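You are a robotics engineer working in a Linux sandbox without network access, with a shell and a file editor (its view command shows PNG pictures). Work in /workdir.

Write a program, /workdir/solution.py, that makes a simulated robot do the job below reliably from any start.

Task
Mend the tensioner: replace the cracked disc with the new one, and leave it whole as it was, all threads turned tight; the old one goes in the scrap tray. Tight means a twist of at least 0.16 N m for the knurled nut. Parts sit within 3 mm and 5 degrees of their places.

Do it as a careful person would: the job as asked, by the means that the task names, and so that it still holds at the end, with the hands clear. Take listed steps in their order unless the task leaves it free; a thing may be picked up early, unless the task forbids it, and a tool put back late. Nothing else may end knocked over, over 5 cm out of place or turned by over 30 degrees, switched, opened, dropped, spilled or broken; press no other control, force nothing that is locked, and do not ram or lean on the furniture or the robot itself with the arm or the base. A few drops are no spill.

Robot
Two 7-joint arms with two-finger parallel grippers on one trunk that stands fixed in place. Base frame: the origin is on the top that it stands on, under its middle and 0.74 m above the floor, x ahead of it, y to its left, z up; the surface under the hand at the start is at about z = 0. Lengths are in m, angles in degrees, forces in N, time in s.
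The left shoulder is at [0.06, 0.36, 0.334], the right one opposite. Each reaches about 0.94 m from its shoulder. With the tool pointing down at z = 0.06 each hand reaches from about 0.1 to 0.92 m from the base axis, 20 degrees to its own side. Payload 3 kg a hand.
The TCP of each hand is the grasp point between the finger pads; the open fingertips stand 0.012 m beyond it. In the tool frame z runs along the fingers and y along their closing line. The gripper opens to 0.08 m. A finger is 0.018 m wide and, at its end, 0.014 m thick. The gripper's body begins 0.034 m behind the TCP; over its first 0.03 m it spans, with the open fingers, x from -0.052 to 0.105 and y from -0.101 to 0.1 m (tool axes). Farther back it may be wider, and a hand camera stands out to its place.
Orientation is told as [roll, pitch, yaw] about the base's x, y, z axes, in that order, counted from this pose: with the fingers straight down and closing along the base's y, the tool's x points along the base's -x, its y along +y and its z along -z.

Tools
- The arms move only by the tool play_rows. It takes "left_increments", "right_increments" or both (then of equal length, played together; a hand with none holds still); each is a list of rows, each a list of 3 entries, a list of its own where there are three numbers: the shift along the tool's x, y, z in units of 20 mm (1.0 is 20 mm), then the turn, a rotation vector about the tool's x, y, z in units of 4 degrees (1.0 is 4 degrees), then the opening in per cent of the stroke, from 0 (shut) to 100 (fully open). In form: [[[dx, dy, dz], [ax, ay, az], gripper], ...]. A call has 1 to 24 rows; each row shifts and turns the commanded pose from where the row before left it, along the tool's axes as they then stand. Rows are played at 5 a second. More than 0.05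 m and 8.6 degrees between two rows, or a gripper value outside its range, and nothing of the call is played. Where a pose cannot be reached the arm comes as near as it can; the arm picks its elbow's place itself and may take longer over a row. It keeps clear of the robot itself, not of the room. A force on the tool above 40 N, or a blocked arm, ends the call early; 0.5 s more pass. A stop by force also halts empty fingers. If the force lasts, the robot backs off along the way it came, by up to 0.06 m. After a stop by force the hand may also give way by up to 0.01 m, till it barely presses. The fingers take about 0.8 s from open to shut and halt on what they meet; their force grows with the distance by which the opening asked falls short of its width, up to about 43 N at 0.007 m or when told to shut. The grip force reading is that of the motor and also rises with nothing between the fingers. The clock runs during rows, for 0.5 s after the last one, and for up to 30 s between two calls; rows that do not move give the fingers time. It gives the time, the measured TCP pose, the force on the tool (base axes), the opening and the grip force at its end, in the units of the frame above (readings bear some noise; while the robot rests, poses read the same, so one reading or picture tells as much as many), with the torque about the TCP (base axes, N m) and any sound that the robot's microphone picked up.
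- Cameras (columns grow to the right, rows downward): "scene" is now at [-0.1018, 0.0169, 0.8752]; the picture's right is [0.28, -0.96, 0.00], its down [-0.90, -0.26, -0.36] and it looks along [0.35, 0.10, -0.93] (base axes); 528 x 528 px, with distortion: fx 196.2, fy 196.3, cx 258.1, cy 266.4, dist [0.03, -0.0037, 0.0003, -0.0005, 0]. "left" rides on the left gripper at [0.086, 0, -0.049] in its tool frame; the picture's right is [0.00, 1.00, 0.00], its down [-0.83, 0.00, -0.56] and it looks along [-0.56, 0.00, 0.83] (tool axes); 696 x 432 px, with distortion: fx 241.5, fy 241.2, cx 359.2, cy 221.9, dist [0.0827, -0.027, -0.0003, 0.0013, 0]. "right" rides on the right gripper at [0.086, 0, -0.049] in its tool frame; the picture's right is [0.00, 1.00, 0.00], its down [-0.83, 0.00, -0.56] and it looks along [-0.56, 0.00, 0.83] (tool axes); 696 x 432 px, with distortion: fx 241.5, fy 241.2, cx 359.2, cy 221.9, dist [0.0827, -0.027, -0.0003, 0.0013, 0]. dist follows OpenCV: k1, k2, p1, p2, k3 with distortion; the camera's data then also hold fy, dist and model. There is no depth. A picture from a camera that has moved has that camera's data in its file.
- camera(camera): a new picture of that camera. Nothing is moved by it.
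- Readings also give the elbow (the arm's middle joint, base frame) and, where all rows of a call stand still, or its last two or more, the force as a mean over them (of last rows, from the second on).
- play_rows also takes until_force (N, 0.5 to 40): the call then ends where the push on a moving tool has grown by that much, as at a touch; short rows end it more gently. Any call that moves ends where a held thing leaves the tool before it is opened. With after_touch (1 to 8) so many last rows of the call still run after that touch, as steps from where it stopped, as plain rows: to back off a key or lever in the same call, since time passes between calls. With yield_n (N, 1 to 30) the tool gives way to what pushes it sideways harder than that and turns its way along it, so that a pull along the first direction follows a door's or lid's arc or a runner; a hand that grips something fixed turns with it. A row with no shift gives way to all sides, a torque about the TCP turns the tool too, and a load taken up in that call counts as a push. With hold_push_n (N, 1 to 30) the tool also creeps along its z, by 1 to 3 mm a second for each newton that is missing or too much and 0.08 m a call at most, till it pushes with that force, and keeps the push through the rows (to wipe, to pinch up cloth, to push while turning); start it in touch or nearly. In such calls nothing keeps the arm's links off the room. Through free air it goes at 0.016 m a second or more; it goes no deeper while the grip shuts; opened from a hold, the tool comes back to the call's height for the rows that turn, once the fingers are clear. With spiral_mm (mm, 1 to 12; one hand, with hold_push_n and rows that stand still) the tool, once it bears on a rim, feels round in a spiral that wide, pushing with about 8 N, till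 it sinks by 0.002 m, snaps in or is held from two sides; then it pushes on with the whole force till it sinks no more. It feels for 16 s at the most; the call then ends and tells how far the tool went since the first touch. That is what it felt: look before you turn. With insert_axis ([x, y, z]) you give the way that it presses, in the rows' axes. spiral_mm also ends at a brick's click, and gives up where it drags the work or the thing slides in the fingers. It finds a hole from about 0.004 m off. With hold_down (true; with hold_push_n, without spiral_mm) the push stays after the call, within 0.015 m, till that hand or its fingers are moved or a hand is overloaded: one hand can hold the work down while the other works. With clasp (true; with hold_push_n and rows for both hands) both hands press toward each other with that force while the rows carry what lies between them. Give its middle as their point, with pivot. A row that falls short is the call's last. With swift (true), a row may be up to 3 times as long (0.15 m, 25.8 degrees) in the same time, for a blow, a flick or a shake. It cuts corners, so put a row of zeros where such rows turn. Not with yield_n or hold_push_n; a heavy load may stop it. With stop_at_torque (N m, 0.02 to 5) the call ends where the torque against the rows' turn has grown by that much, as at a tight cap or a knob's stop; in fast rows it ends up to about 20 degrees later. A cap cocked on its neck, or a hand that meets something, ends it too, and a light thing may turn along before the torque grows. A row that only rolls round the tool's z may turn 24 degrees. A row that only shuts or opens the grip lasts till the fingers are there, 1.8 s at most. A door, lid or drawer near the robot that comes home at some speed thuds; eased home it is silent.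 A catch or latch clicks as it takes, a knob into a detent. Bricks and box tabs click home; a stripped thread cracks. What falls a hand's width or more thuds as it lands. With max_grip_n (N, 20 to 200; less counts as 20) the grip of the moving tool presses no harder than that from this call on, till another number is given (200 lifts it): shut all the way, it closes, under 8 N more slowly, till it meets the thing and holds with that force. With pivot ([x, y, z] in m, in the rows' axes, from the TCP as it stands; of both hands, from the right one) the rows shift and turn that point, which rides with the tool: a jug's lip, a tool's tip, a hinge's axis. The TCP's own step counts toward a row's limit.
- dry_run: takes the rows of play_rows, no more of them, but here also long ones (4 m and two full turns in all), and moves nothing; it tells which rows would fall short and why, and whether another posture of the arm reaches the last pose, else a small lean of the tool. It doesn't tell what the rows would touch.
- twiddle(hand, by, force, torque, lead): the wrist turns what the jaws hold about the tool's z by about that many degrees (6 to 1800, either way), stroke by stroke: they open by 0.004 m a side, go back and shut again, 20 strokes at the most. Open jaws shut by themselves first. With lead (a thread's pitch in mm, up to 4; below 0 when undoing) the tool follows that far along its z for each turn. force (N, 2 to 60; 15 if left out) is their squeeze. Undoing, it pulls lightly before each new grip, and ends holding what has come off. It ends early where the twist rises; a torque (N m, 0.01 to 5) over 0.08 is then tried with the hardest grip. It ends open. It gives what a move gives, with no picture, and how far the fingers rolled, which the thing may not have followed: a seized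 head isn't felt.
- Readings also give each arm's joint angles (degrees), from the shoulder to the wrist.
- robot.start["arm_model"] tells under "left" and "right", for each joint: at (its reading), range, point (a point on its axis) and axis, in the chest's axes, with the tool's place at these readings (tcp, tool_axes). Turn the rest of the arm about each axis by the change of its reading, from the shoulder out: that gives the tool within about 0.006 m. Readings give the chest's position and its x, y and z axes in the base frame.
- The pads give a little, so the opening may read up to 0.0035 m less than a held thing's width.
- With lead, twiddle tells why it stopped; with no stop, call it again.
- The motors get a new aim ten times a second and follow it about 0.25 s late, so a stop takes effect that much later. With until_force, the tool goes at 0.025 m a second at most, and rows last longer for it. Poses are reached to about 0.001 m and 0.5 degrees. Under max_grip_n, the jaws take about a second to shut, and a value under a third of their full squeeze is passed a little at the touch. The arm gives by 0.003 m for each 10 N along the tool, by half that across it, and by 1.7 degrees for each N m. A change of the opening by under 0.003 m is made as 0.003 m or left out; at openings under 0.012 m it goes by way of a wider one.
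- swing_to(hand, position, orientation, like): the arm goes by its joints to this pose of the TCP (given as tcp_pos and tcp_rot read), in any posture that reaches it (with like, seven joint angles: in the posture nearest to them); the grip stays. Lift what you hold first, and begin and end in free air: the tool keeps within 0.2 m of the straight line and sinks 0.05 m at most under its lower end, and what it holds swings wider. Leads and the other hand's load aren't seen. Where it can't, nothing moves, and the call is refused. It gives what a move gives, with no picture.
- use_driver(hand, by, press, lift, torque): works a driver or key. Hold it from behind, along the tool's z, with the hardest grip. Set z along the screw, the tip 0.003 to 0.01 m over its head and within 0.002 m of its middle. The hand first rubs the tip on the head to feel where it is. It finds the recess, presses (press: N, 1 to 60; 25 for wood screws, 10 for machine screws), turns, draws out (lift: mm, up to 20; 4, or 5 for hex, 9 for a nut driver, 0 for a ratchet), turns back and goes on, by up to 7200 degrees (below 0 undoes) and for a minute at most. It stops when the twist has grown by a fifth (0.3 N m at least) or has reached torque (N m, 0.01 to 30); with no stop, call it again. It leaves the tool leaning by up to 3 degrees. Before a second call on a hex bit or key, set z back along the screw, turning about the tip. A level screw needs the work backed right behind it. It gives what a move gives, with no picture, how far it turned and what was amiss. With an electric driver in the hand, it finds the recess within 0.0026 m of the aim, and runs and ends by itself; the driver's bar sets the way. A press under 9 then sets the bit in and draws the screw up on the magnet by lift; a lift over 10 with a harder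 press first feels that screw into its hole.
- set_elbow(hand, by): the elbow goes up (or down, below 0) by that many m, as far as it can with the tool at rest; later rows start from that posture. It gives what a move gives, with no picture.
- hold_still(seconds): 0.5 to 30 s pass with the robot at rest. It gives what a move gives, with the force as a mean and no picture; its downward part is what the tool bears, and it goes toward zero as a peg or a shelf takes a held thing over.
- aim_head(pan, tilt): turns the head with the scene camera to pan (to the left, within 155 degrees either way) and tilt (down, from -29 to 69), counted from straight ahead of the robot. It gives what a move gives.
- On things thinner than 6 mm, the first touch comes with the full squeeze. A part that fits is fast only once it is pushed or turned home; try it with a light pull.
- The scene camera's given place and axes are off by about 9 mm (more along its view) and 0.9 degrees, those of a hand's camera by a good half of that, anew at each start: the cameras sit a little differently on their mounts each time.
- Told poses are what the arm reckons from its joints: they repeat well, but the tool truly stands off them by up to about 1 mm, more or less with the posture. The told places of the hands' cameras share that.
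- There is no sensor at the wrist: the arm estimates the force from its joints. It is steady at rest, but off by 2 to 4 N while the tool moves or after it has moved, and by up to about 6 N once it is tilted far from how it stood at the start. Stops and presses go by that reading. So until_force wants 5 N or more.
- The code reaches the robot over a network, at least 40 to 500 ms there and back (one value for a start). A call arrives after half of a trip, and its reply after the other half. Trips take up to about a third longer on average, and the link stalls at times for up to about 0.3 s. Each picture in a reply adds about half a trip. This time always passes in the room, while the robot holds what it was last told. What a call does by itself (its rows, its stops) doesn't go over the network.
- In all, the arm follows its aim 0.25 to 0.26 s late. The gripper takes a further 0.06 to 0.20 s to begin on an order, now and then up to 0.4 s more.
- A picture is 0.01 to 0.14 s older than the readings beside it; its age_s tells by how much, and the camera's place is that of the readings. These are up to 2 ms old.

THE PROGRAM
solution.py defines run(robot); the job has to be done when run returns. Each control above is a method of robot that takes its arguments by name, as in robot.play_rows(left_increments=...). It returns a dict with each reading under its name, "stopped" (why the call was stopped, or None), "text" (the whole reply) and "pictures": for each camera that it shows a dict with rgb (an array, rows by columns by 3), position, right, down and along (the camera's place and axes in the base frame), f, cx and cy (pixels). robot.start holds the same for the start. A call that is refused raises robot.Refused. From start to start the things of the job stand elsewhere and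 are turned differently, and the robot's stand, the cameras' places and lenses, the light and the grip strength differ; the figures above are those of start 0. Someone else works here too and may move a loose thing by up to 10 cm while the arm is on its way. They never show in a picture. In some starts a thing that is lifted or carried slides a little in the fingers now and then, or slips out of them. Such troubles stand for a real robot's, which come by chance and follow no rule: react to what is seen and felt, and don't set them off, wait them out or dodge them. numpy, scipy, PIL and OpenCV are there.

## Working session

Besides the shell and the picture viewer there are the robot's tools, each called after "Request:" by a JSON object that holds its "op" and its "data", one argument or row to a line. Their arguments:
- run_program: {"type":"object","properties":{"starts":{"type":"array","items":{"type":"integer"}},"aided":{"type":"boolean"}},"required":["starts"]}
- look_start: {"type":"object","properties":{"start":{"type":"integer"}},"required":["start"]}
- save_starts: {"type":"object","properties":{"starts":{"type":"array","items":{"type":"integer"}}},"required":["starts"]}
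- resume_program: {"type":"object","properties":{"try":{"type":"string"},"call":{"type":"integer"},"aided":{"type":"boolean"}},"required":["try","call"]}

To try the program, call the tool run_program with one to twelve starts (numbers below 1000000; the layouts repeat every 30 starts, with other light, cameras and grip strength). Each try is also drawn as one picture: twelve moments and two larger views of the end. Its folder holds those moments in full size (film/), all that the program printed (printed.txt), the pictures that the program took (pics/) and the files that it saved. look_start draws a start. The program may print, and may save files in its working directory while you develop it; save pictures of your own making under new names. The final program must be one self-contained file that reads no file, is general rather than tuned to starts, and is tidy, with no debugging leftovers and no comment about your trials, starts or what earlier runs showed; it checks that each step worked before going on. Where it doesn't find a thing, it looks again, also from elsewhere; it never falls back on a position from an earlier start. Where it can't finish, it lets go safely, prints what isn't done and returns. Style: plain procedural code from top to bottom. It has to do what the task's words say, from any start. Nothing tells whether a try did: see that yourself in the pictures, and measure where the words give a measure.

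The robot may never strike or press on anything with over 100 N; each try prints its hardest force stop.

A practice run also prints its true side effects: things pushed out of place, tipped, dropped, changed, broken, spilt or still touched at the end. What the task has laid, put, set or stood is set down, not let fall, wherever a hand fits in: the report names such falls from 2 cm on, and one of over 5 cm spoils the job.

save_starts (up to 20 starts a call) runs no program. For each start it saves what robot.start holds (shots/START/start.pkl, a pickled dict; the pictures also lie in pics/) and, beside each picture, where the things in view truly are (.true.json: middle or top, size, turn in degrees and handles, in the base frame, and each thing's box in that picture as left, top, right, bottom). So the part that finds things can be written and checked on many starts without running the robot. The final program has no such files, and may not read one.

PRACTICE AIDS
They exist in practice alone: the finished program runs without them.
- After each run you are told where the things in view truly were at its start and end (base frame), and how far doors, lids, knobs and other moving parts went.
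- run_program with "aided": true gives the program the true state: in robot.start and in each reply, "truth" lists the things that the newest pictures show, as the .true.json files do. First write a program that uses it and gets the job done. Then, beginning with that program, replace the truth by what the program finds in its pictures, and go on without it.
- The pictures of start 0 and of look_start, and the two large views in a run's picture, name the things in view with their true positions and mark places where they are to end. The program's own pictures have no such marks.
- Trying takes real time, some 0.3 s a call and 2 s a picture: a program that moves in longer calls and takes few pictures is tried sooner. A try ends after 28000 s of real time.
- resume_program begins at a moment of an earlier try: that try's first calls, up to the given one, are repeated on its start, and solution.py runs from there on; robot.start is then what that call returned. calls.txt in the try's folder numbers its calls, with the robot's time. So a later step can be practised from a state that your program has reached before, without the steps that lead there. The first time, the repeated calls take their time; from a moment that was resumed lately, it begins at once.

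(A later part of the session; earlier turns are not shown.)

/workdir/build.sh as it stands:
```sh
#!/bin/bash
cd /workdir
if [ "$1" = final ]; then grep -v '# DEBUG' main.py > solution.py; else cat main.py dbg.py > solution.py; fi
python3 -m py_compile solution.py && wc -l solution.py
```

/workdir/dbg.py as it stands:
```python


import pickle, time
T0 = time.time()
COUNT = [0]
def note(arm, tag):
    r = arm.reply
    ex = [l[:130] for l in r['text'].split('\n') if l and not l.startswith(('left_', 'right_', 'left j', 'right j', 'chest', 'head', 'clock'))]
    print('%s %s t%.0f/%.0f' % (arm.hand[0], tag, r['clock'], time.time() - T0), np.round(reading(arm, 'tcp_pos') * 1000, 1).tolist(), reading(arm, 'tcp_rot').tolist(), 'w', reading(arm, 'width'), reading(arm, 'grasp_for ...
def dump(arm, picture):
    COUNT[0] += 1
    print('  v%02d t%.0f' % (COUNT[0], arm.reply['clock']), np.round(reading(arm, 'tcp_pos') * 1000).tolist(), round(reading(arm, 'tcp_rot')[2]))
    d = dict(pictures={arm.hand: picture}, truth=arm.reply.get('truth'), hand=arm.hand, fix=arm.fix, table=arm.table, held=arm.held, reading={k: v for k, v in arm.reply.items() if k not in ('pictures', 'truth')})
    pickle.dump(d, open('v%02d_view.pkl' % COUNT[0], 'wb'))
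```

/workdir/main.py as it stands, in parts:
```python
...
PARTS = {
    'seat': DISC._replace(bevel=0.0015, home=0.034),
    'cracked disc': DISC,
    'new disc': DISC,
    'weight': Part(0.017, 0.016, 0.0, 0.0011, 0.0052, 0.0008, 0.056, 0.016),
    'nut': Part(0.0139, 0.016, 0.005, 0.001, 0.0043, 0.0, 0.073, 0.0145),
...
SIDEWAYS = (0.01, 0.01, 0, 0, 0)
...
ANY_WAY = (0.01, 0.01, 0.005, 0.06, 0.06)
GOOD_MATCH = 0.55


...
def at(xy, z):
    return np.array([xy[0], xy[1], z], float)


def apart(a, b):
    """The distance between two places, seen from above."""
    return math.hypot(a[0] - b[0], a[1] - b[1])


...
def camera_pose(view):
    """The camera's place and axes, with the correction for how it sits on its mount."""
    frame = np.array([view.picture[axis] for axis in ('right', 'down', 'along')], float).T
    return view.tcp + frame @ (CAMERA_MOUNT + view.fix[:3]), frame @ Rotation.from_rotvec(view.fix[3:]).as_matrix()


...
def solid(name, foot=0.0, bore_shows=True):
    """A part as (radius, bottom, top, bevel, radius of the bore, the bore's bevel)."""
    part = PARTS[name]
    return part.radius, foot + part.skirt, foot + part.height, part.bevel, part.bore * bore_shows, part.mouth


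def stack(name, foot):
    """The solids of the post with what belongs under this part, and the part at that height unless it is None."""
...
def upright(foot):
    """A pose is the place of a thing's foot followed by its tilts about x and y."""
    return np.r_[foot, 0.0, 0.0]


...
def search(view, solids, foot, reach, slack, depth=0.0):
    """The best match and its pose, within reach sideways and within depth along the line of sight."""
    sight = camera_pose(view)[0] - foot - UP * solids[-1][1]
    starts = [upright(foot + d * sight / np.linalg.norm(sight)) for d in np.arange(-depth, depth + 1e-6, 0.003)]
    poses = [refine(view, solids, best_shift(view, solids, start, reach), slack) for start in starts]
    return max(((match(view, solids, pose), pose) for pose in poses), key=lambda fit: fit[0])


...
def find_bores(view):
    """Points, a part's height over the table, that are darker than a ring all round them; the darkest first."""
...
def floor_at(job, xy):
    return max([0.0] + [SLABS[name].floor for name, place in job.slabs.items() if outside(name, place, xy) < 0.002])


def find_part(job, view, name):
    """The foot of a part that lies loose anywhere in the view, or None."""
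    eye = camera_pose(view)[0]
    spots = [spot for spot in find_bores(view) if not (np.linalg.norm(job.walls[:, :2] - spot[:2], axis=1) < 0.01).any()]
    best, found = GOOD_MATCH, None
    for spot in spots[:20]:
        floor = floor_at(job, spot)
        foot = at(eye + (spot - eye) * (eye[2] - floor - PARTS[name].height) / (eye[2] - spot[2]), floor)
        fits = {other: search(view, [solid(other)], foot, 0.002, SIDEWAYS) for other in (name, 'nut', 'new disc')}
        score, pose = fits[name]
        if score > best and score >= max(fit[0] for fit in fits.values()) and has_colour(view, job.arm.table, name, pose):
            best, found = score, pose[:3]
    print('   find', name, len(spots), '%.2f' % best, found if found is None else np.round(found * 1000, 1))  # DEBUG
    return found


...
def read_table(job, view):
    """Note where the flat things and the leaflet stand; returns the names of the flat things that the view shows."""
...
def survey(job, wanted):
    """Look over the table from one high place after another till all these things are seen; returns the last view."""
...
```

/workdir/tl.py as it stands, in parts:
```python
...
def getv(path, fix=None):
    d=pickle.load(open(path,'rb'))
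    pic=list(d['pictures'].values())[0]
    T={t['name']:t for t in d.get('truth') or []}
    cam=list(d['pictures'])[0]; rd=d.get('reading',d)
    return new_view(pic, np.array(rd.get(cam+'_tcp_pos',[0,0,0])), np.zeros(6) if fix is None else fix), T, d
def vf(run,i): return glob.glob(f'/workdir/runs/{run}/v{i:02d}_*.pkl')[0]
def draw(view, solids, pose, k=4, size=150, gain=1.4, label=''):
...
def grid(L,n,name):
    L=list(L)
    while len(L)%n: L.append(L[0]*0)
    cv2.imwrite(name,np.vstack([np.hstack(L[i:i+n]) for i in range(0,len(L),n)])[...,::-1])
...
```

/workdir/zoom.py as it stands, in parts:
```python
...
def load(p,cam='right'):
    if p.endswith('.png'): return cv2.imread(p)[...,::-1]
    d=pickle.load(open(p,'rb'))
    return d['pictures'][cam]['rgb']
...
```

```bash
cd /workdir && sed -n 520,1100p main.py
```

```text
    print('   post', name, '%.2f' % score, np.round(pose[:2] * 1000, 1), foot and round(foot, 4), 'bare %.2f home %.2f' % (fits[0][0], fits[1][0]))  # DEBUG
    if score < GOOD_MATCH:
        return False, None
    job.slabs['base'][:2] = pose[:2]
    if foot is not None:
        foot = refine(view, [solid(name, 0, name == 'nut')], upright(at(pose, foot)), (0, 0, 0.002, 0, 0))[2]
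        print('      foot %.4f' % foot)  # DEBUG
    return True, foot


def read_grip(view, name):
    """The pose of the held part, or None if it sits too far askew to be made out."""
    score, pose = search(view, [solid(name)], view.tcp - UP * PARTS[name].grip, 0.005, ANY_WAY, 0.006)
    print('   grip', name, '%.2f' % score, np.round((pose[:3] - view.tcp) * 1000, 1), np.round(np.degrees(pose[3:]), 1))  # DEBUG
    return pose if score > GOOD_MATCH else None


def read_table(job, view):
    """Note where the flat things and the leaflet stand; returns the names of the flat things that the view shows."""
    job.arm.table = table_colour(view)
    found = {name: find_slab(view, job.arm.table, name) for name in SLABS}
    found = {name: place for name, place in found.items() if place is not None}
    job.slabs.update(found)
    job.walls = find_walls(view, job.arm.table, job.slabs)
    return set(found)


def survey(job, wanted):
    """Look over the table from one high place after another till all these things are seen; returns the last view."""
    arm, missing = job.arm, set(wanted)
    for place in SURVEY_PLACES:
        rise(arm, 0.22)
        move(arm, place, (0, SURVEY_PITCH, 0))
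        view = look(arm)
        missing -= read_table(job, view)
        for name in missing & set(PARTS):
            foot = find_part(job, view, name)
            if foot is not None:
                job.places[name] = foot
                missing.remove(name)
        if not missing:
            return view
    return None


def find_again(job, *names):
    view = survey(job, names)
    if view is None:
        raise Trouble('could not find the ' + ' and the '.join(names))
    return view


# ---------------------------------------------------------------- room for the hand

def obstacles(job, name, pos):
    """What the hand has to miss when it goes to pos for this part, as (x, y, radius, top)."""
    def on(slab, points, radius, top):
        place = job.slabs.get(slab)
        return [] if place is None else [(*xy, radius, top) for xy in place[:2] + np.array(points) @ slab_axes(place[2])]

    def rim(slab):
        edge = [(a, b) for a in np.linspace(-0.5, 0.5, 17) for b in np.linspace(-0.5, 0.5, 17) if 0.5 in (abs(a), abs(b))]
        return on(slab, np.array(edge) * SLABS[slab][:2], 0.002, SLABS[slab].rim)

    things = rim('base') + rim('board') + rim('tray')
    things += on('base', [(0.06, 0), (-0.06, 0)], 0.008, 0.053)  # the yarn guides
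    things += on('board', [(a, b) for a in (-0.042, 0.042) for b in (-0.042, 0.042)], 0.004, 0.016)  # its pegs
    if apart(pos, job.slabs['base']) > 0.01:
        things += on('base', [(0, 0)], 0.023, 0.056) + on('base', [(0, 0)], 0.014, POST_TOP)
    things += [(*foot[:2], PARTS[other].radius, foot[2] + PARTS[other].height)
               for other, foot in job.places.items() if other != name]
    return np.vstack([things, job.walls])


def clearance(things, pos, yaw, gap):
    """How freely the fingers and the gripper's body stand at this pose: 1 is ample, and below 0 they touch."""
    x, y = np.transpose((things[:, :2] - pos[:2]) @ axes((0, 0, yaw))[:2, :2])

    def room(x0, x1, y0, y1, bottom):
        beside = np.hypot(np.maximum(np.maximum(x0 - x, x - x1), 0), np.maximum(np.maximum(y0 - abs(y), abs(y) - y1), 0))
        return np.maximum(beside - things[:, 2], 6 * (bottom - things[:, 3])).min()

    tips = pos[2] - 0.012
    finger_back = gap / 2 + 0.014 + 0.6 * np.clip(things[:, 3] - tips, 0, 0.046)
    return min(room(-0.009, 0.009, gap / 2 - 0.006, finger_back, tips) / 0.012,
               room(-0.052, 0.105, 0, 0.101, pos[2] + 0.034) / 0.03, 1.0)


def open_gap(name):
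    return 2 * PARTS[name].radius + 0.012


def hover(job, name, foot):
    """Bring the hand over a place for the part's foot, turned so that it will have the most room down there."""
    arm, pos = job.arm, foot + UP * PARTS[name].grip
    things = obstacles(job, name, pos)
    rise(arm)
    yaws = -arm.side * np.arange(-30.0, 181, 10)
    for yaw in sorted(yaws, key=lambda yaw: abs(yaw) / 2000 - clearance(things, pos, yaw, open_gap(name))):
        way = [(at(pos, z), (0, 0, yaw)) for z in (np.clip(arm.pos[2], CARRY_HEIGHT, 0.3), CARRY_HEIGHT, pos[2])]
        if can_reach(arm, way) and move(arm, *way[0]) and (arm.pos[2] < CARRY_HEIGHT + 0.003 or move(arm, *way[1])):
            note(arm, 'hover %s clear %.2f' % (name, clearance(things, pos, yaw, open_gap(name))))  # DEBUG
            return
    raise Trouble('the hand could not get over the place of the ' + name)


def use_arm(job, arm):
    if job.arm not in (None, arm):
        stow(job.arm)
    job.arm = arm


def choose_arm(job, start, end):
    """Change arms if the way between two places runs too near the working one's shoulder, or too far from it."""
    def ease(arm):
        spans = [apart(point, arm.shoulder) for point in np.linspace(start[:2], end[:2], 9)]
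        return min(min(spans) - 0.32, 0.76 - max(spans))

    if ease(job.arm) < 0:
        use_arm(job, max(job.arms, key=ease))


def free_spot(job, name):
    """A place on the bare table, near the tensioner and handy for both arms, to put a part down."""
    things = obstacles(job, name, np.zeros(3))

    def cost(spot):
        room = min((np.linalg.norm(things[:, :2] - spot[:2], axis=1) - things[:, 2]).min(),
                   *[outside(slab, place, spot) for slab, place in job.slabs.items()])
        cramp = 1 - clearance(things, spot + UP * PARTS[name].grip, 0, open_gap(name))
        too_near = max(0.33 - min(apart(spot, arm.shoulder) for arm in job.arms), 0)
        return apart(spot, job.slabs['base']) + 20 * max(0.055 - room, 0) + 0.3 * cramp + 5 * too_near

    return min((at((x, y), 0) for x in np.arange(0.14, 0.45, 0.015) for y in np.arange(-0.3, 0.3, 0.015)), key=cost)


# ---------------------------------------------------------------- the steps of the job

def calibrate(job):
    """Find how the working hand's camera sits on its mount, by viewing the whole tensioner from several sides."""
    arm, solids = job.arm, stack('nut', PARTS['nut'].home)
    for _ in range(4):
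        overview = find_again(job, 'base', 'tray')
        post = at(job.slabs['base'], 0)
        hover(job, 'nut', at(post, PARTS['nut'].home))
        low, high = wrist_range(arm)
        views = []
        for yaw in (high, (low + high) / 2, low)[::-arm.side]:
            roll_to(arm, yaw)
            views.append(look(arm))
        roll_to(arm, np.clip(-arm.side * 60, low, high))
        move(arm, arm.pos + axes(arm.ang) @ (-0.05, 0.02, -0.02))
        views.append(look(arm))
        fix, pose = fit_mount(views, solids, [search(view, solids, post, 0.028, UPRIGHT, 0.015)[1] for view in views])
        print('   calibrated', arm.hand, np.round(fix[:3] * 1000, 1), np.round(np.degrees(fix[3:]), 2), np.round(pose[:2] * 1000, 1), [round(match(view, solids, pose), 2) for view in views])  # DEBUG
        if min(match(view, solids, pose) for view in views) > GOOD_MATCH + 0.05:
            arm.fix = overview.fix = fix
            read_table(job, overview)
            job.slabs['base'][:2] = pose[:2]
            return
    raise Trouble('the tensioner could not be measured with the %s camera' % arm.hand)


def see_post(job, name):
    """Go over the post, wherever it stands now. Returns the view, and the height of the part's foot if it is on it."""
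    for _ in range(5):
        post = at(job.slabs['base'], PARTS[name].home)
        if apart(job.arm.pos, post) > 0.004 or abs(job.arm.pos[2] - CARRY_HEIGHT) > 0.004:
            hover(job, name, post)
        view = look(job.arm)
        there, foot = read_post(job, view, name)
        if not there:
            find_again(job, 'base')
        elif apart(job.slabs['base'], post) < 0.004:
            return view, foot
    raise Trouble('the post could not be made out')


def locate(job, name, goal):
    """Bring a hand that can also reach the goal over the part, wherever that is now; returns the part's foot."""
    for _ in range(10):
        if name in job.on_post:
            choose_arm(job, job.slabs['base'], goal)
            foot = see_post(job, name)[1]
            if foot is not None:
                return at(job.slabs['base'], foot)
            job.on_post.remove(name)
        elif name in job.places:
            guess = job.places.pop(name)
            choose_arm(job, guess, goal)
            hover(job, name, guess)
            foot = find_part(job, look(job.arm), name)
            if foot is not None:
                job.places[name] = foot
                if apart(foot, guess) < 0.006:
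                    return foot
                if apart(foot, guess) > 0.025:
                    survey(job, [])
        elif survey(job, [name]) is None:
            job.on_post.add(name)
    raise Trouble('could not find the ' + name)


def close_on(arm, name):
    set_gap(arm, 2 * PARTS[name].radius - 0.007)
    rest(arm)
    arm.held = name if grips(arm, name) else None
    note(arm, 'closed on ' + name)  # DEBUG
    return arm.held is not None


def release(arm, name):
    arm.held = None
    set_gap(arm, open_gap(name) - 0.003)


def reach_for(arm, name, foot):
    """Lower the open fingers round a part; True if nothing was in the way."""
    pos = foot + UP * PARTS[name].grip
    set_gap(arm, open_gap(name))
    if not feel(arm, pos, 0.004):
        return False
    settle(arm, pos)
    return True


def take_loose(job, name, foot):
    """Grip a part that lies loose, measuring it once more from just above; True if it is in the fingers."""
    arm, solids = job.arm, [solid(name)]
    set_gap(arm, open_gap(name))
    if not move(arm, foot + UP * (PARTS[name].grip + 0.035), step=0.025):
        return False
    view = look(arm)
    score, pose = search(view, solids, foot, 0.006, SIDEWAYS)
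    perched_score, perched = search(view, solids, foot, 0.006, ANY_WAY, 0.012)
    print('   near', name, '%.2f %.2f' % (score, perched_score), np.round(pose[:3] * 1000, 1), np.round(perched[:3] * 1000, 1), np.round(np.degrees(perched[3:]), 1))  # DEBUG
    if perched_score > score + 0.1 and abs(perched[2] - foot[2]) > 0.004:
        score, pose = perched_score, perched
    if score < GOOD_MATCH:
        return False
    job.places[name] = pose[:3]
    move(arm, at(pose, arm.pos[2]))
    return reach_for(arm, name, pose[:3]) and close_on(arm, name)


def turn_nut(arm, foot, degrees):
    """Turn the nut by so many degrees, upward if above zero, in strokes of the wrist; it stays in the fingers."""
    low, high = wrist_range(arm)
    strokes = math.ceil(abs(degrees) / (high - low))
    each = degrees / strokes
    start = low if degrees > 0 else high
    wide, push = open_gap('nut') - 0.003, 0.0 if degrees > 0 else 0.0012
    for i in range(strokes):
        z = min(foot + i * each / 360 * PITCH, THREAD_START) + PARTS['nut'].grip
        arm.gap = 0.0 if degrees > 0 and i == 0 else 2 * PARTS['nut'].radius - 0.005
        rows = [row(wide), row(wide, (0, 0, arm.pos[2] - z))] + roll_rows(start - arm.ang[2], wide)
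        rows += [row(arm.gap), row(arm.gap, (0, 0, push))] + roll_rows(each, arm.gap)
        done = play(arm, rows, at(arm.pos, z - push), at(arm.ang, start + each))
        if i in (0, strokes - 1): note(arm, 'stroke %d of %d by %.0f' % (i, strokes, each))  # DEBUG
        if not done or not grips(arm, 'nut'):
            return False
    return True


def take_from_post(job, name, foot):
    """Grip a part on the post, unscrewing it if it is the nut, and draw it clear; True if it is in the fingers."""
    arm = job.arm
    if not reach_for(arm, name, foot):
        return False
    if name == 'nut' and not turn_nut(arm, foot[2], max(THREAD_START - foot[2], 0) / PITCH * 360 + 200):
        return False
    if not close_on(arm, name):
        return False
    gripped_at = arm.pos
    if not feel(arm, gripped_at + UP * 0.008):
        move(arm, gripped_at)
        return False
    rise(arm, step=0.012)
    there, left_on = read_post(job, look(arm), name)
    if there and left_on is None:
        return True
    feel(arm, gripped_at)  # what lay under the part has come along with it
    return False


def pick(job, name, goal):
    for _ in range(6):
        foot = locate(job, name, goal)
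        if (take_from_post if name in job.on_post else take_loose)(job, name, foot):
            job.on_post.discard(name)
            job.places.pop(name, None)
            rise(job.arm)
            return
        release(job.arm, name)
        rise(job.arm)
    raise Trouble('could not take hold of the ' + name)


def set_down(job, name, foot):
    """Lower the held part from over this place till it touches, and let go; True if it is then seen to lie there."""
    arm, pos = job.arm, foot + UP * PARTS[name].grip
    move(arm, pos + UP * 0.035, step=0.025)
    if feel(arm, pos + UP * 0.008, 0.005):
        feel(arm, pos - UP * 0.003, 0.0015)
    note(arm, 'set down ' + name)  # DEBUG
    release(arm, name)
    rise(arm, pos[2] + 0.06)
    seen = find_part(job, look(arm), name)
    job.places[name] = foot if seen is None else seen
    return seen is not None and apart(seen, foot) < 0.02


def park(job, name):
    spot = free_spot(job, name)
    hover(job, name, spot)
    set_down(job, name, spot)
    return True


def scrap(job, name):
    for _ in range(4):
        middle = at(job.slabs['tray'], SLABS['tray'].floor)
        hover(job, name, middle)
        place = find_slab(look(job.arm), job.arm.table, 'tray')
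        if place is None:
            find_again(job, 'tray')
            continue
        job.slabs['tray'] = place
        if apart(place, middle) < 0.008:
            move(job.arm, at(place, CARRY_HEIGHT))
            return set_down(job, name, at(place, middle[2]))
    raise Trouble('the scrap tray could not be made out')


def put_on_post(job, name):
    """Slide the held part down the post and let go; True if it is then seen to sit where it should."""
    arm, part = job.arm, PARTS[name]
    seat = THREAD_START if name == 'nut' else part.home
    for attempt in range(4):
        view, _ = see_post(job, name)
        held = read_grip(view, name)
        if held is None or np.degrees(tilt(held).magnitude()) > 8:
            return not park(job, name)
        level = tilt(held).inv() if np.degrees(tilt(held).magnitude()) > 2 else Rotation.identity()
        tcp_from_foot = level.apply(view.tcp - held[:3])
        roll, pitch, _ = (level * Rotation.from_euler('xyz', arm.ang, degrees=True)).as_euler('xyz', degrees=True)
        above = at(job.slabs['base'], POST_TOP + 0.004) + tcp_from_foot
        move(arm, above, (roll, pitch, arm.ang[2]), step=0.015)
        settle(arm, above)
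        note(arm, 'above post')  # DEBUG
        feel(arm, at(arm.pos, seat - 0.002 + tcp_from_foot[2]))
        foot = reading(arm, 'tcp_pos')[2] - tcp_from_foot[2]
        note(arm, 'pressed %s to %.4f' % (name, foot))  # DEBUG
        if foot < min(seat + 0.012, POST_TOP - 0.004) or (attempt == 3 and foot < POST_TOP - 0.008):
            release(arm, name)
            job.on_post.add(name)
            move(arm, at(arm.pos, CARRY_HEIGHT), (0, 0, arm.ang[2]), step=0.03)
            foot = see_post(job, name)[1]
            return foot is not None and foot < seat + 0.002
        move(arm, at(arm.pos, above[2]), step=0.012)
        move(arm, at(arm.pos, CARRY_HEIGHT), (0, 0, arm.ang[2]))
    return not park(job, name)


def transfer(job, name, deliver, slab):
    """Take the part from wherever it is and deliver it at or beside that flat thing, beginning anew if it gets away."""
    for _ in range(8):
        try:
            pick(job, name, job.slabs[slab])
            if deliver(job, name):
                return
        except Slipped:
            job.on_post.discard(name)
            job.places.pop(name, None)
            if apart(job.arm.pos, job.slabs['base']) < 0.015:
                job.on_post.add(name)
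            else:
                job.places[name] = at(job.arm.pos, floor_at(job, job.arm.pos))
            release(job.arm, name)
    raise Trouble('the %s could not be brought to its place' % name)


def tighten(job):
    """Run the nut down in long strokes till it is nearly home, then turn it tight by feel."""
    nut = PARTS['nut']
    torques = [0.22, 0.22, 0.19, 0.19]
    for _ in range(8):
        foot = locate(job, 'nut', job.slabs['base'])
        arm = job.arm
        if 'nut' not in job.on_post or foot[2] > THREAD_START + 0.002:
            transfer(job, 'nut', put_on_post, 'base')
            continue
        to_go = (min(foot[2], THREAD_START) - nut.home) / PITCH * 360
        tight = False
        if not reach_for(arm, 'nut', foot):
            pass
        elif to_go > 450:
            turn_nut(arm, foot[2], 180 - to_go)
        elif torques:
            roll_to(arm, np.mean(wrist_range(arm)))
            receive(arm, job.robot.twiddle(hand=arm.hand, by=480, force=15, torque=torques.pop(0), lead=1000 * PITCH))
            note(arm, 'twiddled')  # DEBUG
            follow_reading(arm)
            tight = 'rose to the torque' in arm.reply['text']
        release(arm, 'nut')
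        move(arm, at(arm.pos, CARRY_HEIGHT), (0, 0, arm.ang[2]), step=0.03)
        if tight:
            foot = see_post(job, 'nut')[1]
            if foot is not None and foot < nut.home + 0.0015:
                return
    raise Trouble('the nut could not be turned tight')


def check_scrap(job):
    foot = locate(job, 'cracked disc', job.slabs['tray'])
    if outside('tray', job.slabs['tray'], foot) > -0.015:
        transfer(job, 'cracked disc', scrap, 'tray')


def let_go(job):
    """Put down what the hand holds, on the table if it can get there, and open the fingers."""
    arm = job.arm
    try:
        if arm.held:
            park(job, arm.held)
    except (Trouble, Slipped, job.robot.Refused):
        name, arm.held = arm.held, None
        if name:
            feel(arm, at(arm.pos, PARTS[name].grip), 0.003)
    set_gap(arm, min(reading(arm, 'width') + 0.01, 0.08))


def run(robot):
    job = SimpleNamespace(robot=robot, arms=[new_arm(robot, 'left'), new_arm(robot, 'right')], arm=None,
                          slabs={}, walls=np.zeros((0, 4)), places={}, on_post={'cracked disc', 'weight', 'nut'})
    for arm in job.arms:
        move(arm, at(arm.pos, 0.35), (0, 0, 0))
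    for arm in sorted(job.arms, key=lambda arm: -arm.side * arm.pos[1]):
        stow(arm)

    undone = ['take the nut off', 'take the weight off', 'put the cracked disc in the scrap tray',
              'fit the new disc', 'fit the weight', 'fit the nut', 'turn the nut tight', 'check the scrap tray']
    try:
        for arm in job.arms:
            use_arm(job, arm)
            calibrate(job)
        for name, deliver, slab in (('nut', park, 'base'), ('weight', park, 'base'), ('cracked disc', scrap, 'tray'),
                                    ('new disc', put_on_post, 'base'), ('weight', put_on_post, 'base'),
                                    ('nut', put_on_post, 'base')):
            transfer(job, name, deliver, slab)
            undone.pop(0)
        tighten(job)
        undone.pop(0)
        check_scrap(job)
        print('The tensioner is mended, its nut is tight, and the cracked disc lies in the scrap tray.')
    except (Trouble, robot.Refused) as trouble:
        print('Stopped: %s. Not done: %s.' % (trouble, '; '.join(undone)))
        let_go(job)
    stow(job.arm)
```

View /workdir/start0/pics/000_scene.png

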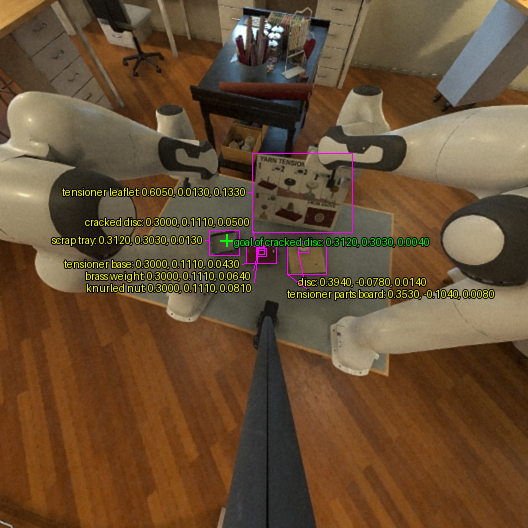

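```bash
cd /workdir && cat tl.py && cat tmp/t12.py && ls runs | tail -20 && cat shots/0/pics/*scene*.true.json | head -c 3000
```

```text
import glob, pickle, sys, time
exec(open('/workdir/main.py').read())
def new_view(picture, tcp, fix):
    return SimpleNamespace(picture=picture, tcp=tcp, fix=fix, rgb=cv2.GaussianBlur(picture['rgb'].astype(np.float32), (0, 0), 0.7))
def getv(path, fix=None):
    d=pickle.load(open(path,'rb'))
    pic=list(d['pictures'].values())[0]
    T={t['name']:t for t in d.get('truth') or []}
    cam=list(d['pictures'])[0]; rd=d.get('reading',d)
    return new_view(pic, np.array(rd.get(cam+'_tcp_pos',[0,0,0])), np.zeros(6) if fix is None else fix), T, d
def vf(run,i): return glob.glob(f'/workdir/runs/{run}/v{i:02d}_*.pkl')[0]
def draw(view, solids, pose, k=4, size=150, gain=1.4, label=''):
    e=find_edges(view,solids,pose,2.5)
    px=project(view,placed(e.points,pose))
    c=px.mean(0).astype(int)-size//2
    M=np.float32([[k,0,-k*c[0]+k/2-0.5],[0,k,-k*c[1]+k/2-0.5]])
    im=cv2.warpAffine(np.clip(view.picture['rgb']*gain,0,255).astype(np.uint8),M,(size*k,size*k),flags=cv2.INTER_CUBIC)
    for p,q,w in zip(px,e.pixels,e.weights):
        cv2.circle(im,tuple(np.round(M@np.r_[p,1]).astype(int).tolist()),1,(0,255,0),-1)
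        if w>0.1: cv2.circle(im,tuple(np.round(M@np.r_[q,1]).astype(int).tolist()),1,(255,0,255),-1)
    im=np.ascontiguousarray(np.rot90(im,2))
    cv2.putText(im,label,(3,14),0,0.5,(255,255,0),1)
    return im
def grid(L,n,name):
    L=list(L)
    while len(L)%n: L.append(L[0]*0)
    cv2.imwrite(name,np.vstack([np.hstack(L[i:i+n]) for i in range(0,len(L),n)])[...,::-1])
np.set_printoptions(precision=2,suppress=True,linewidth=200)
exec(open('/workdir/tl.py').read())
FIX=pickle.load(open('tmp/fix.pkl','rb'))
N={'nut':'nut','weight':'weight','old':'cracked disc','new':'new disc'}
NAME = {'nut':'knurled nut', 'weight':'brass weight', 'cracked disc':'cracked disc', 'new disc':'disc'}
for s in (5,7,9):
    v,T,d=getv(vf(f'014_start{s}',2),FIX[s])
    job=SimpleNamespace(arm=SimpleNamespace(table=None),slabs={},walls=None,places={},arms=[SimpleNamespace(shoulder=np.array([0.06,0.36*k])) for k in (1,-1)])
    read_table(job,v); find_part(job,v,'new disc'); find_part(job,v,'nut');find_part(job,v,'weight')
    t=time.time(); job.places['nut']=free_spot(job,'nut'); print(job.places['nut'],free_spot(job,'weight'),time.time()-t)
    for f in sorted(glob.glob(f'runs/014_start{s}/v*.pkl'))[3:]:
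        tag=f.split('/')[-1][4:-4].split('_')
        if 'lostscene' in tag or 'cal' in tag: continue
        v,T,d=getv(f,FIX[s]); n=N.get(tag[0],'nut')
        if 'tensioner base' not in T: continue
        b=np.array(T['tensioner base']['centre'])
        if apart(v.tcp,b)<0.006 and v.tcp[2]>0.12:
            job.slabs['base'][:2]=b[:2]+[0.003,-0.002]
            c=T.get(NAME[n],{}).get('centre',[0,0,0])
            print(s,f.split('/')[-1][:-4],b[:2]*1000,'true foot %.4f'%(c[2]-PARTS[n].height/2),end=' '); t=time.time()
            read_post(job,v,n)
print(time.time()-t)
010_start0
011_start0
012_start0
013_start0
014_start5
014_start7
014_start9
015_start5
016_start1
016_start11
016_start12
016_start13
016_start14
016_start15
016_start2
016_start3
016_start4
016_start5
016_start6
016_start8
{"time_s": 0.0, "things": [{"name": "tensioner base", "centre": [0.3, 0.111, 0.043], "size": [0.14, 0.09, 0.087], "yaw": -74.0, "tilt": 0, "foot_top_z": [0.0, 0.087], "box": [246, 246, 276, 263]}, {"name": "seat plate", "centre": [0.3, 0.111, 0.039], "size": [0.046, 0.046, 0.011], "yaw": -74.0, "tilt": 0, "foot_top_z": [0.034, 0.045]}, {"name": "disc", "centre": [0.394, -0.078, 0.014], "size": [0.046, 0.046, 0.011], "yaw": -79.0, "tilt": 0, "foot_top_z": [0.008, 0.019], "box": [298, 243, 308, 252]}, {"name": "brass weight", "centre": [0.3, 0.111, 0.064], "size": [0.034, 0.034, 0.016], "yaw": -74.0, "tilt": 0, "foot_top_z": [0.056, 0.072], "box": [257, 247, 264, 254]}, {"name": "knurled nut", "centre": [0.3, 0.111, 0.081], "size": [0.028, 0.028, 0.016], "yaw": -74.0, "tilt": 0, "foot_top_z": [0.073, 0.089], "box": [258, 245, 264, 250]}, {"name": "cracked disc", "centre": [0.3, 0.111, 0.05], "size": [0.046, 0.046, 0.011], "yaw": -74.0, "tilt": 0, "foot_top_z": [0.045, 0.056], "box":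 [256, 248, 266, 256]}, {"name": "scrap tin", "top": [0.312, 0.303, 0.004], "size": [0.124, 0.104], "yaw": -61.0}, {"name": "tensioner leaflet", "centre": [0.605, 0.013, 0.133], "size": [0.42, 0.193, 0.265], "yaw": -84.0, "tilt": 0, "foot_top_z": [0.0, 0.265], "box": [252, 153, 352, 232]}, {"name": "scrap tray", "centre": [0.312, 0.303, 0.013], "size": [0.13, 0.11, 0.025], "yaw": -61.0, "tilt": 0, "foot_top_z": [0.0, 0.025], "box": [209, 230, 239, 255]}, {"name": "tensioner parts board", "centre": [0.353, -0.104, 0.008], "size": [0.17, 0.17, 0.016], "yaw": -71.0, "tilt": 0, "foot_top_z": [0.0, 0.016], "box": [287, 241, 326, 274]}]}
```

```bash
cd /workdir && ls runs/014_start9/*.pkl | xargs -n1 basename | tr '\n' ' ' && python3 tmp/t12.py 2>&1 | grep -E "new|old" | cut -c1-200
```

```text
v01_scene.pkl v02_overview.pkl v03_stack_high.pkl v04_stack.pkl v05_cal.pkl v06_cal.pkl v07_cal.pkl v08_cal.pkl v09_nut_open.pkl v10_nut_held.pkl v11_nut_lost.pkl v12_nut_lostscene.pkl v13_nut_high.pkl v14_nut_hover.pkl v15_nut_open.pkl v16_nut_held.pkl v17_nut_over.pkl v18_nut_down.pkl v19_weight_hover.pkl v20_weight_open.pkl v21_weight_held.pkl v22_weight_lost.pkl v23_weight_lostscene.pkl v24_weight_hover.pkl v25_weight_open.pkl v26_weight_held.pkl v27_weight_lost.pkl v28_weight_lostscene.pkl v29_weight_high.pkl v30_weight_hover.pkl v31_weight_open.pkl v32_weight_held.pkl v33_weight_over.pkl v34_weight_down.pkl v35_old_hover.pkl v36_old_open.pkl v37_old_held.pkl v38_old_lost.pkl v39_old_lostscene.pkl v40_old_hover.pkl v41_old_open.pkl v42_old_held.pkl v43_old_lost.pkl v44_old_lostscene.pkl v45_old_high.pkl v46_old_hover.pkl v47_old_open.pkl v48_old_held.pkl v49_old_over.pkl v50_old_down.pkl v51_new_high.pkl v52_new_hover.pkl v53_new_open.pkl v54_new_held.pkl v55_new_post.pkl v56_new_fitted.pkl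 v57_weight_high.pkl v58_weight_hover.pkl v59_weight_high.pkl v60_weight_hover.pkl v61_weight_open.pkl v62_weight_held.pkl v63_weight_lost.pkl v64_weight_lostscene.pkl v65_weight_hover.pkl v66_weight_open.pkl v67_weight_held.pkl v68_weight_post.pkl v69_weight_fitted.pkl v70_nut_high.pkl v71_nut_hover.pkl v72_nut_open.pkl v73_nut_held.pkl v74_nut_lost.pkl v75_nut_lostscene.pkl v76_nut_hover.pkl v77_nut_open.pkl v78_nut_held.pkl v79_nut_post.pkl v80_nut_fitted.pkl v81_end.pkl    find new disc 16 0.85 [ 205.4 -139.6    8. ]
5 v24_old_hover [114. 105.] true foot 0.0455    post cracked disc 0.79 [114.7 105.9] 0.045 bare 0.52 home 0.79
5 v26_old_held [114. 105.] true foot 0.1115    post cracked disc 0.33 [112.2 103.1] None bare 0.33 home 0.29
   find new disc 30 0.82 [300.2 -69.5   8. ]
7 v30_old_hover [336.  68.] true foot 0.0455    post cracked disc 0.76 [336.3  67.9] 0.045 bare 0.49 home 0.76
7 v32_old_held [336.  68.] true foot 0.1105    post cracked disc 0.63 [335.2  68. ] None bare 0.63 home 0.51
   find new disc 22 1.00 [ 257.4 -181.3    8. ]
9 v35_old_hover [132. -62.] true foot 0.0455    post cracked disc 0.67 [132.3 -62.1] 0.045 bare 0.41 home 0.67
9 v37_old_held [132. -62.] true foot 0.0455    post cracked disc 0.64 [132.2 -62.4] 0.045 bare 0.53 home 0.64
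9 v38_old_lost [132. -62.] true foot 0.0455    post cracked disc 0.66 [132.3 -62.4] 0.045 bare 0.53 home 0.66
9 v40_old_hover [132. -62.] true foot 0.0455    post cracked disc 0.72 [132.5 -62.5] 0.045 bare 0.45 home 0.72
9 v42_old_held [132. -62.] true foot 0.1105    post cracked disc 0.58 [131.5 -62.2] None bare 0.58 home 0.39
9 v55_new_post [132. -62.] true foot 0.1105    post new disc 0.63 [132.2 -64.1] None bare 0.63 home 0.49
9 v56_new_fitted [132. -62.] true foot 0.0455    post new disc 0.71 [132.1 -63.1] 0.045 bare 0.44 home 0.71
```

```bash
cd /workdir && cat > tmp/t13.py <<'E'
exec(open('/workdir/tl.py').read())
FIX=pickle.load(open('tmp/fix.pkl','rb'))
L=[]
for s,i in ((7,32),(9,42),(9,55),(9,56),(9,68),(9,79)):
    v,T,d=getv(vf(f'014_start{s}',i),FIX[s])
    b=np.array(T['tensioner base']['centre'])
    name={56:'weight',68:'weight',79:'nut'}.get(i,'new disc')
    sol=stack(name,None)
    sc,pose=search(v,sol,at(b,0),0.01,SIDEWAYS)
    print(s,i,sc,pose[:2]*1000,b[:2]*1000)
    L.append(draw(v,sol,pose,k=4,size=130,label=f'{s} {i} {sc:.2f}'))
grid(L,3,'tmp/o.png')
E
python3 tmp/t13.py
```

```text
7 32 0.6265068650245667 [335.17  67.97] [336.  68.]
9 42 0.5752051472663879 [131.45 -62.24] [132. -62.]
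9 55 0.6270436644554138 [132.18 -64.07] [132. -62.]
9 56 0.7082308530807495 [132.14 -63.11] [132. -62.]
9 68 0.6672982573509216 [132.13 -62.82] [132. -62.]
9 79 0.7126543521881104 [131.53 -66.76] [131. -67.]
```

View /workdir/tmp/o.png

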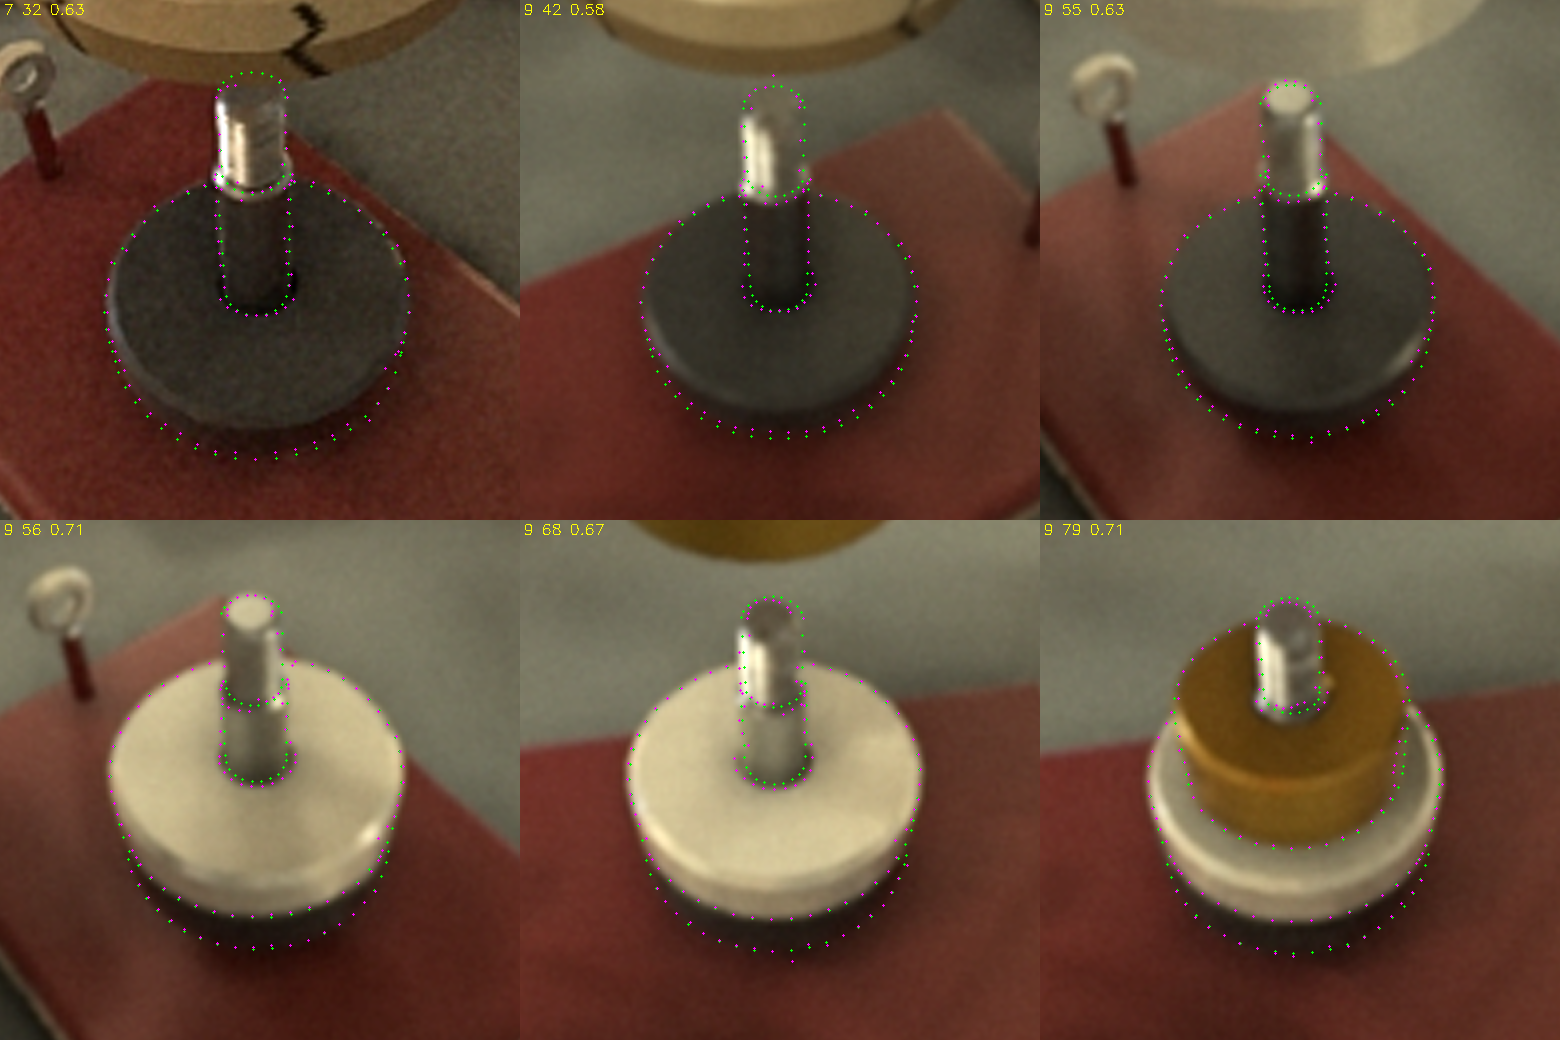

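```bash
cd /workdir && python3 - <<'E'
s=open('main.py').read()
s=s.replace('''def find_part(job, view, name):
    """The foot of a part that lies loose anywhere in the view, or None."""
    eye = camera_pose(view)[0]
    spots = [spot for spot in find_bores(view) if not (np.linalg.norm(job.walls[:, :2] - spot[:2], axis=1) < 0.01).any()]
    best, found = GOOD_MATCH, None
    for spot in spots[:20]:
        floor = floor_at(job, spot)
        foot = at(eye + (spot - eye) * (eye[2] - floor - PARTS[name].height) / (eye[2] - spot[2]), floor)
''','''def on_sight_line(view, point, z):
    """The point at height z that the view shows in the same pixel as the given one."""
    eye = camera_pose(view)[0]
    return eye + (point - eye) * (eye[2] - z) / (eye[2] - point[2])


def is_hidden(job, view, spot):
    """Whether the leaflet or the stack on the post stands in the line of sight to a spot."""
    from_post = [apart(on_sight_line(view, spot, z), job.slabs['base']) for z in np.linspace(0.04, 0.09, 6)]
    return min(from_post) < 0.017 or (np.linalg.norm(job.walls[:, :2] - spot[:2], axis=1) < 0.01).any()


def find_part(job, view, name):
    """The foot of a part that lies loose anywhere in the view, or None."""
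    spots = [spot for spot in find_bores(view) if not is_hidden(job, view, spot)]
    best, found = GOOD_MATCH, None
    for spot in spots[:20]:
        floor = floor_at(job, spot)
        foot = at(on_sight_line(view, spot, floor + PARTS[name].height), floor)
''')
s=s.replace('''    if score < GOOD_MATCH:
        return False, None
    job.slabs['base'][:2]''','''    if score < FAIR_MATCH:
        return False, None
    job.slabs['base'][:2]''')
s=s.replace("GOOD_MATCH = 0.55\n","GOOD_MATCH, FAIR_MATCH = 0.55, 0.47\n")
open('main.py','w').write(s)
E
python3 tmp/t12.py 2>&1 | grep -E "find" | cut -c1-200; ./build.sh
```

```text
   find new disc 14 0.85 [ 205.4 -139.6    8. ]
   find nut 14 0.62 [232.4 194.    0. ]
   find weight 14 0.55 None
   find new disc 28 0.82 [300.2 -69.5   8. ]
   find nut 28 0.70 [  26.5 -304.1    0. ]
   find weight 28 0.55 None
   find new disc 20 1.00 [ 257.4 -181.3    8. ]
   find nut 20 0.55 None
   find weight 20 0.55 None
1003 solution.py
```

```bash
cd /workdir && cat > tmp/t14.py <<'E'
exec(open('/workdir/tl.py').read())
FIX=pickle.load(open('tmp/fix.pkl','rb'))
L=[]
for s in (5,7):
    v,T,d=getv(vf(f'014_start{s}',2),FIX[s])
    job=SimpleNamespace(arm=SimpleNamespace(table=None),slabs={},walls=None,places={})
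    read_table(job,v); f=find_part(job,v,'nut')
    print({k:t.get('centre') for k,t in T.items()})
    L.append(draw(v,[solid('nut')],upright(f),k=4,size=130))
grid(L,2,'tmp/o.png')
E
python3 tmp/t14.py
```

```text
   slab base 0.90 [0.12 0.1  1.62]
   slab board 0.89 [ 0.23 -0.14  2.92]
   slab tray 0.72 [0.24 0.26 1.38]
   find nut 14 0.62 [232.4 194.    0. ]
{'tensioner base': [0.114, 0.105, 0.043], 'seat plate': [0.114, 0.105, 0.039], 'disc': [0.199, -0.142, 0.014], 'brass weight': [0.114, 0.105, 0.064], 'knurled nut': [0.114, 0.105, 0.081], 'cracked disc': [0.114, 0.105, 0.05], 'scrap tin': None, 'tensioner parts board': [0.222, -0.141, 0.008], 'scrap tray': [0.25, 0.262, 0.013], 'tensioner leaflet': [0.528, 0.149, 0.133]}
   slab base 0.81 [0.34 0.07 0.77]
   slab board 0.84 [ 0.29 -0.12  1.62]
   slab tray 0.66 [0.29 0.27 1.75]
   find nut 28 0.70 [  26.5 -304.1    0. ]
{'tensioner base': [0.336, 0.068, 0.043], 'seat plate': [0.336, 0.068, 0.039], 'disc': [0.298, -0.068, 0.014], 'brass weight': [0.336, 0.068, 0.064], 'knurled nut': [0.336, 0.068, 0.081], 'cracked disc': [0.336, 0.068, 0.05], 'scrap tin': None, 'tensioner parts board': [0.286, -0.121, 0.008], 'tensioner leaflet': [0.542, 0.124, 0.133], 'scrap tray': [0.298, 0.297, 0.013]}
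```

View /workdir/tmp/o.png

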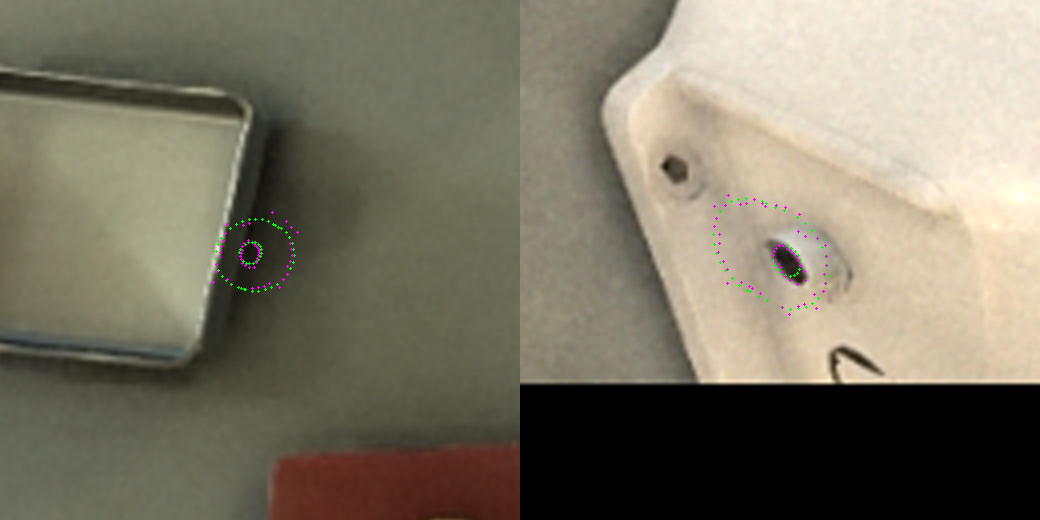

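```bash
cd /workdir && python3 - <<'E'
s=open('main.py').read()
s=s.replace('''def is_hidden(job, view, spot):
    """Whether the leaflet or the stack on the post stands in the line of sight to a spot."""
    from_post = [apart(on_sight_line(view, spot, z), job.slabs['base']) for z in np.linspace(0.04, 0.09, 6)]
    return min(from_post) < 0.017 or (np.linalg.norm(job.walls[:, :2] - spot[:2], axis=1) < 0.01).any()


def find_part(job, view, name):
    """The foot of a part that lies loose anywhere in the view, or None."""
    spots = [spot for spot in find_bores(view) if not is_hidden(job, view, spot)]
''','''def is_hidden(job, view, spot):
    """Whether the stack on the post, the leaflet or the foot of an arm stands in the line of sight to a spot."""
    return (any(apart(on_sight_line(view, spot, z), job.slabs['base']) < 0.017 for z in np.linspace(0.04, 0.09, 6))
            or any(apart(spot, point) < 0.01 for point in job.walls)
            or any(apart(spot, arm.shoulder) < 0.13 for arm in job.arms))


def find_part(job, view, name, ruled_out=()):
    """The foot of a part that lies loose anywhere in the view, or None."""
    spots = [spot for spot in find_bores(view)
             if not is_hidden(job, view, spot) and all(apart(spot, place) > 0.015 for place in ruled_out)]
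''')
s=s.replace('''def survey(job, wanted):''','''def survey(job, wanted, ruled_out=()):''')
s=s.replace('''            foot = find_part(job, view, name)
            if foot is not None:
                job.places[name] = foot
                missing.remove(name)''','''            foot = find_part(job, view, name, ruled_out)
            if foot is not None:
                job.places[name] = foot
                missing.remove(name)''')
s=s.replace('''returns the part's foot."""
    for _ in range(10):''','''returns the part's foot."""
    ruled_out = []
    for _ in range(12):''')
s=s.replace('''            if foot is not None:
                job.places[name] = foot
                if apart(foot, guess) < 0.006:
                    return foot
                if apart(foot, guess) > 0.025:
                    survey(job, [])
        elif survey(job, [name]) is None:
            job.on_post.add(name)
''','''            if foot is None:
                ruled_out.append(guess)
                continue
            job.places[name] = foot
            if apart(foot, guess) < 0.006:
                return foot
            if apart(foot, guess) > 0.025:
                survey(job, [])
        elif survey(job, [name], ruled_out) is None:
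            job.on_post.add(name)
            ruled_out.clear()
''')
open('main.py','w').write(s)
E
./build.sh
```

```text
1009 solution.py
```

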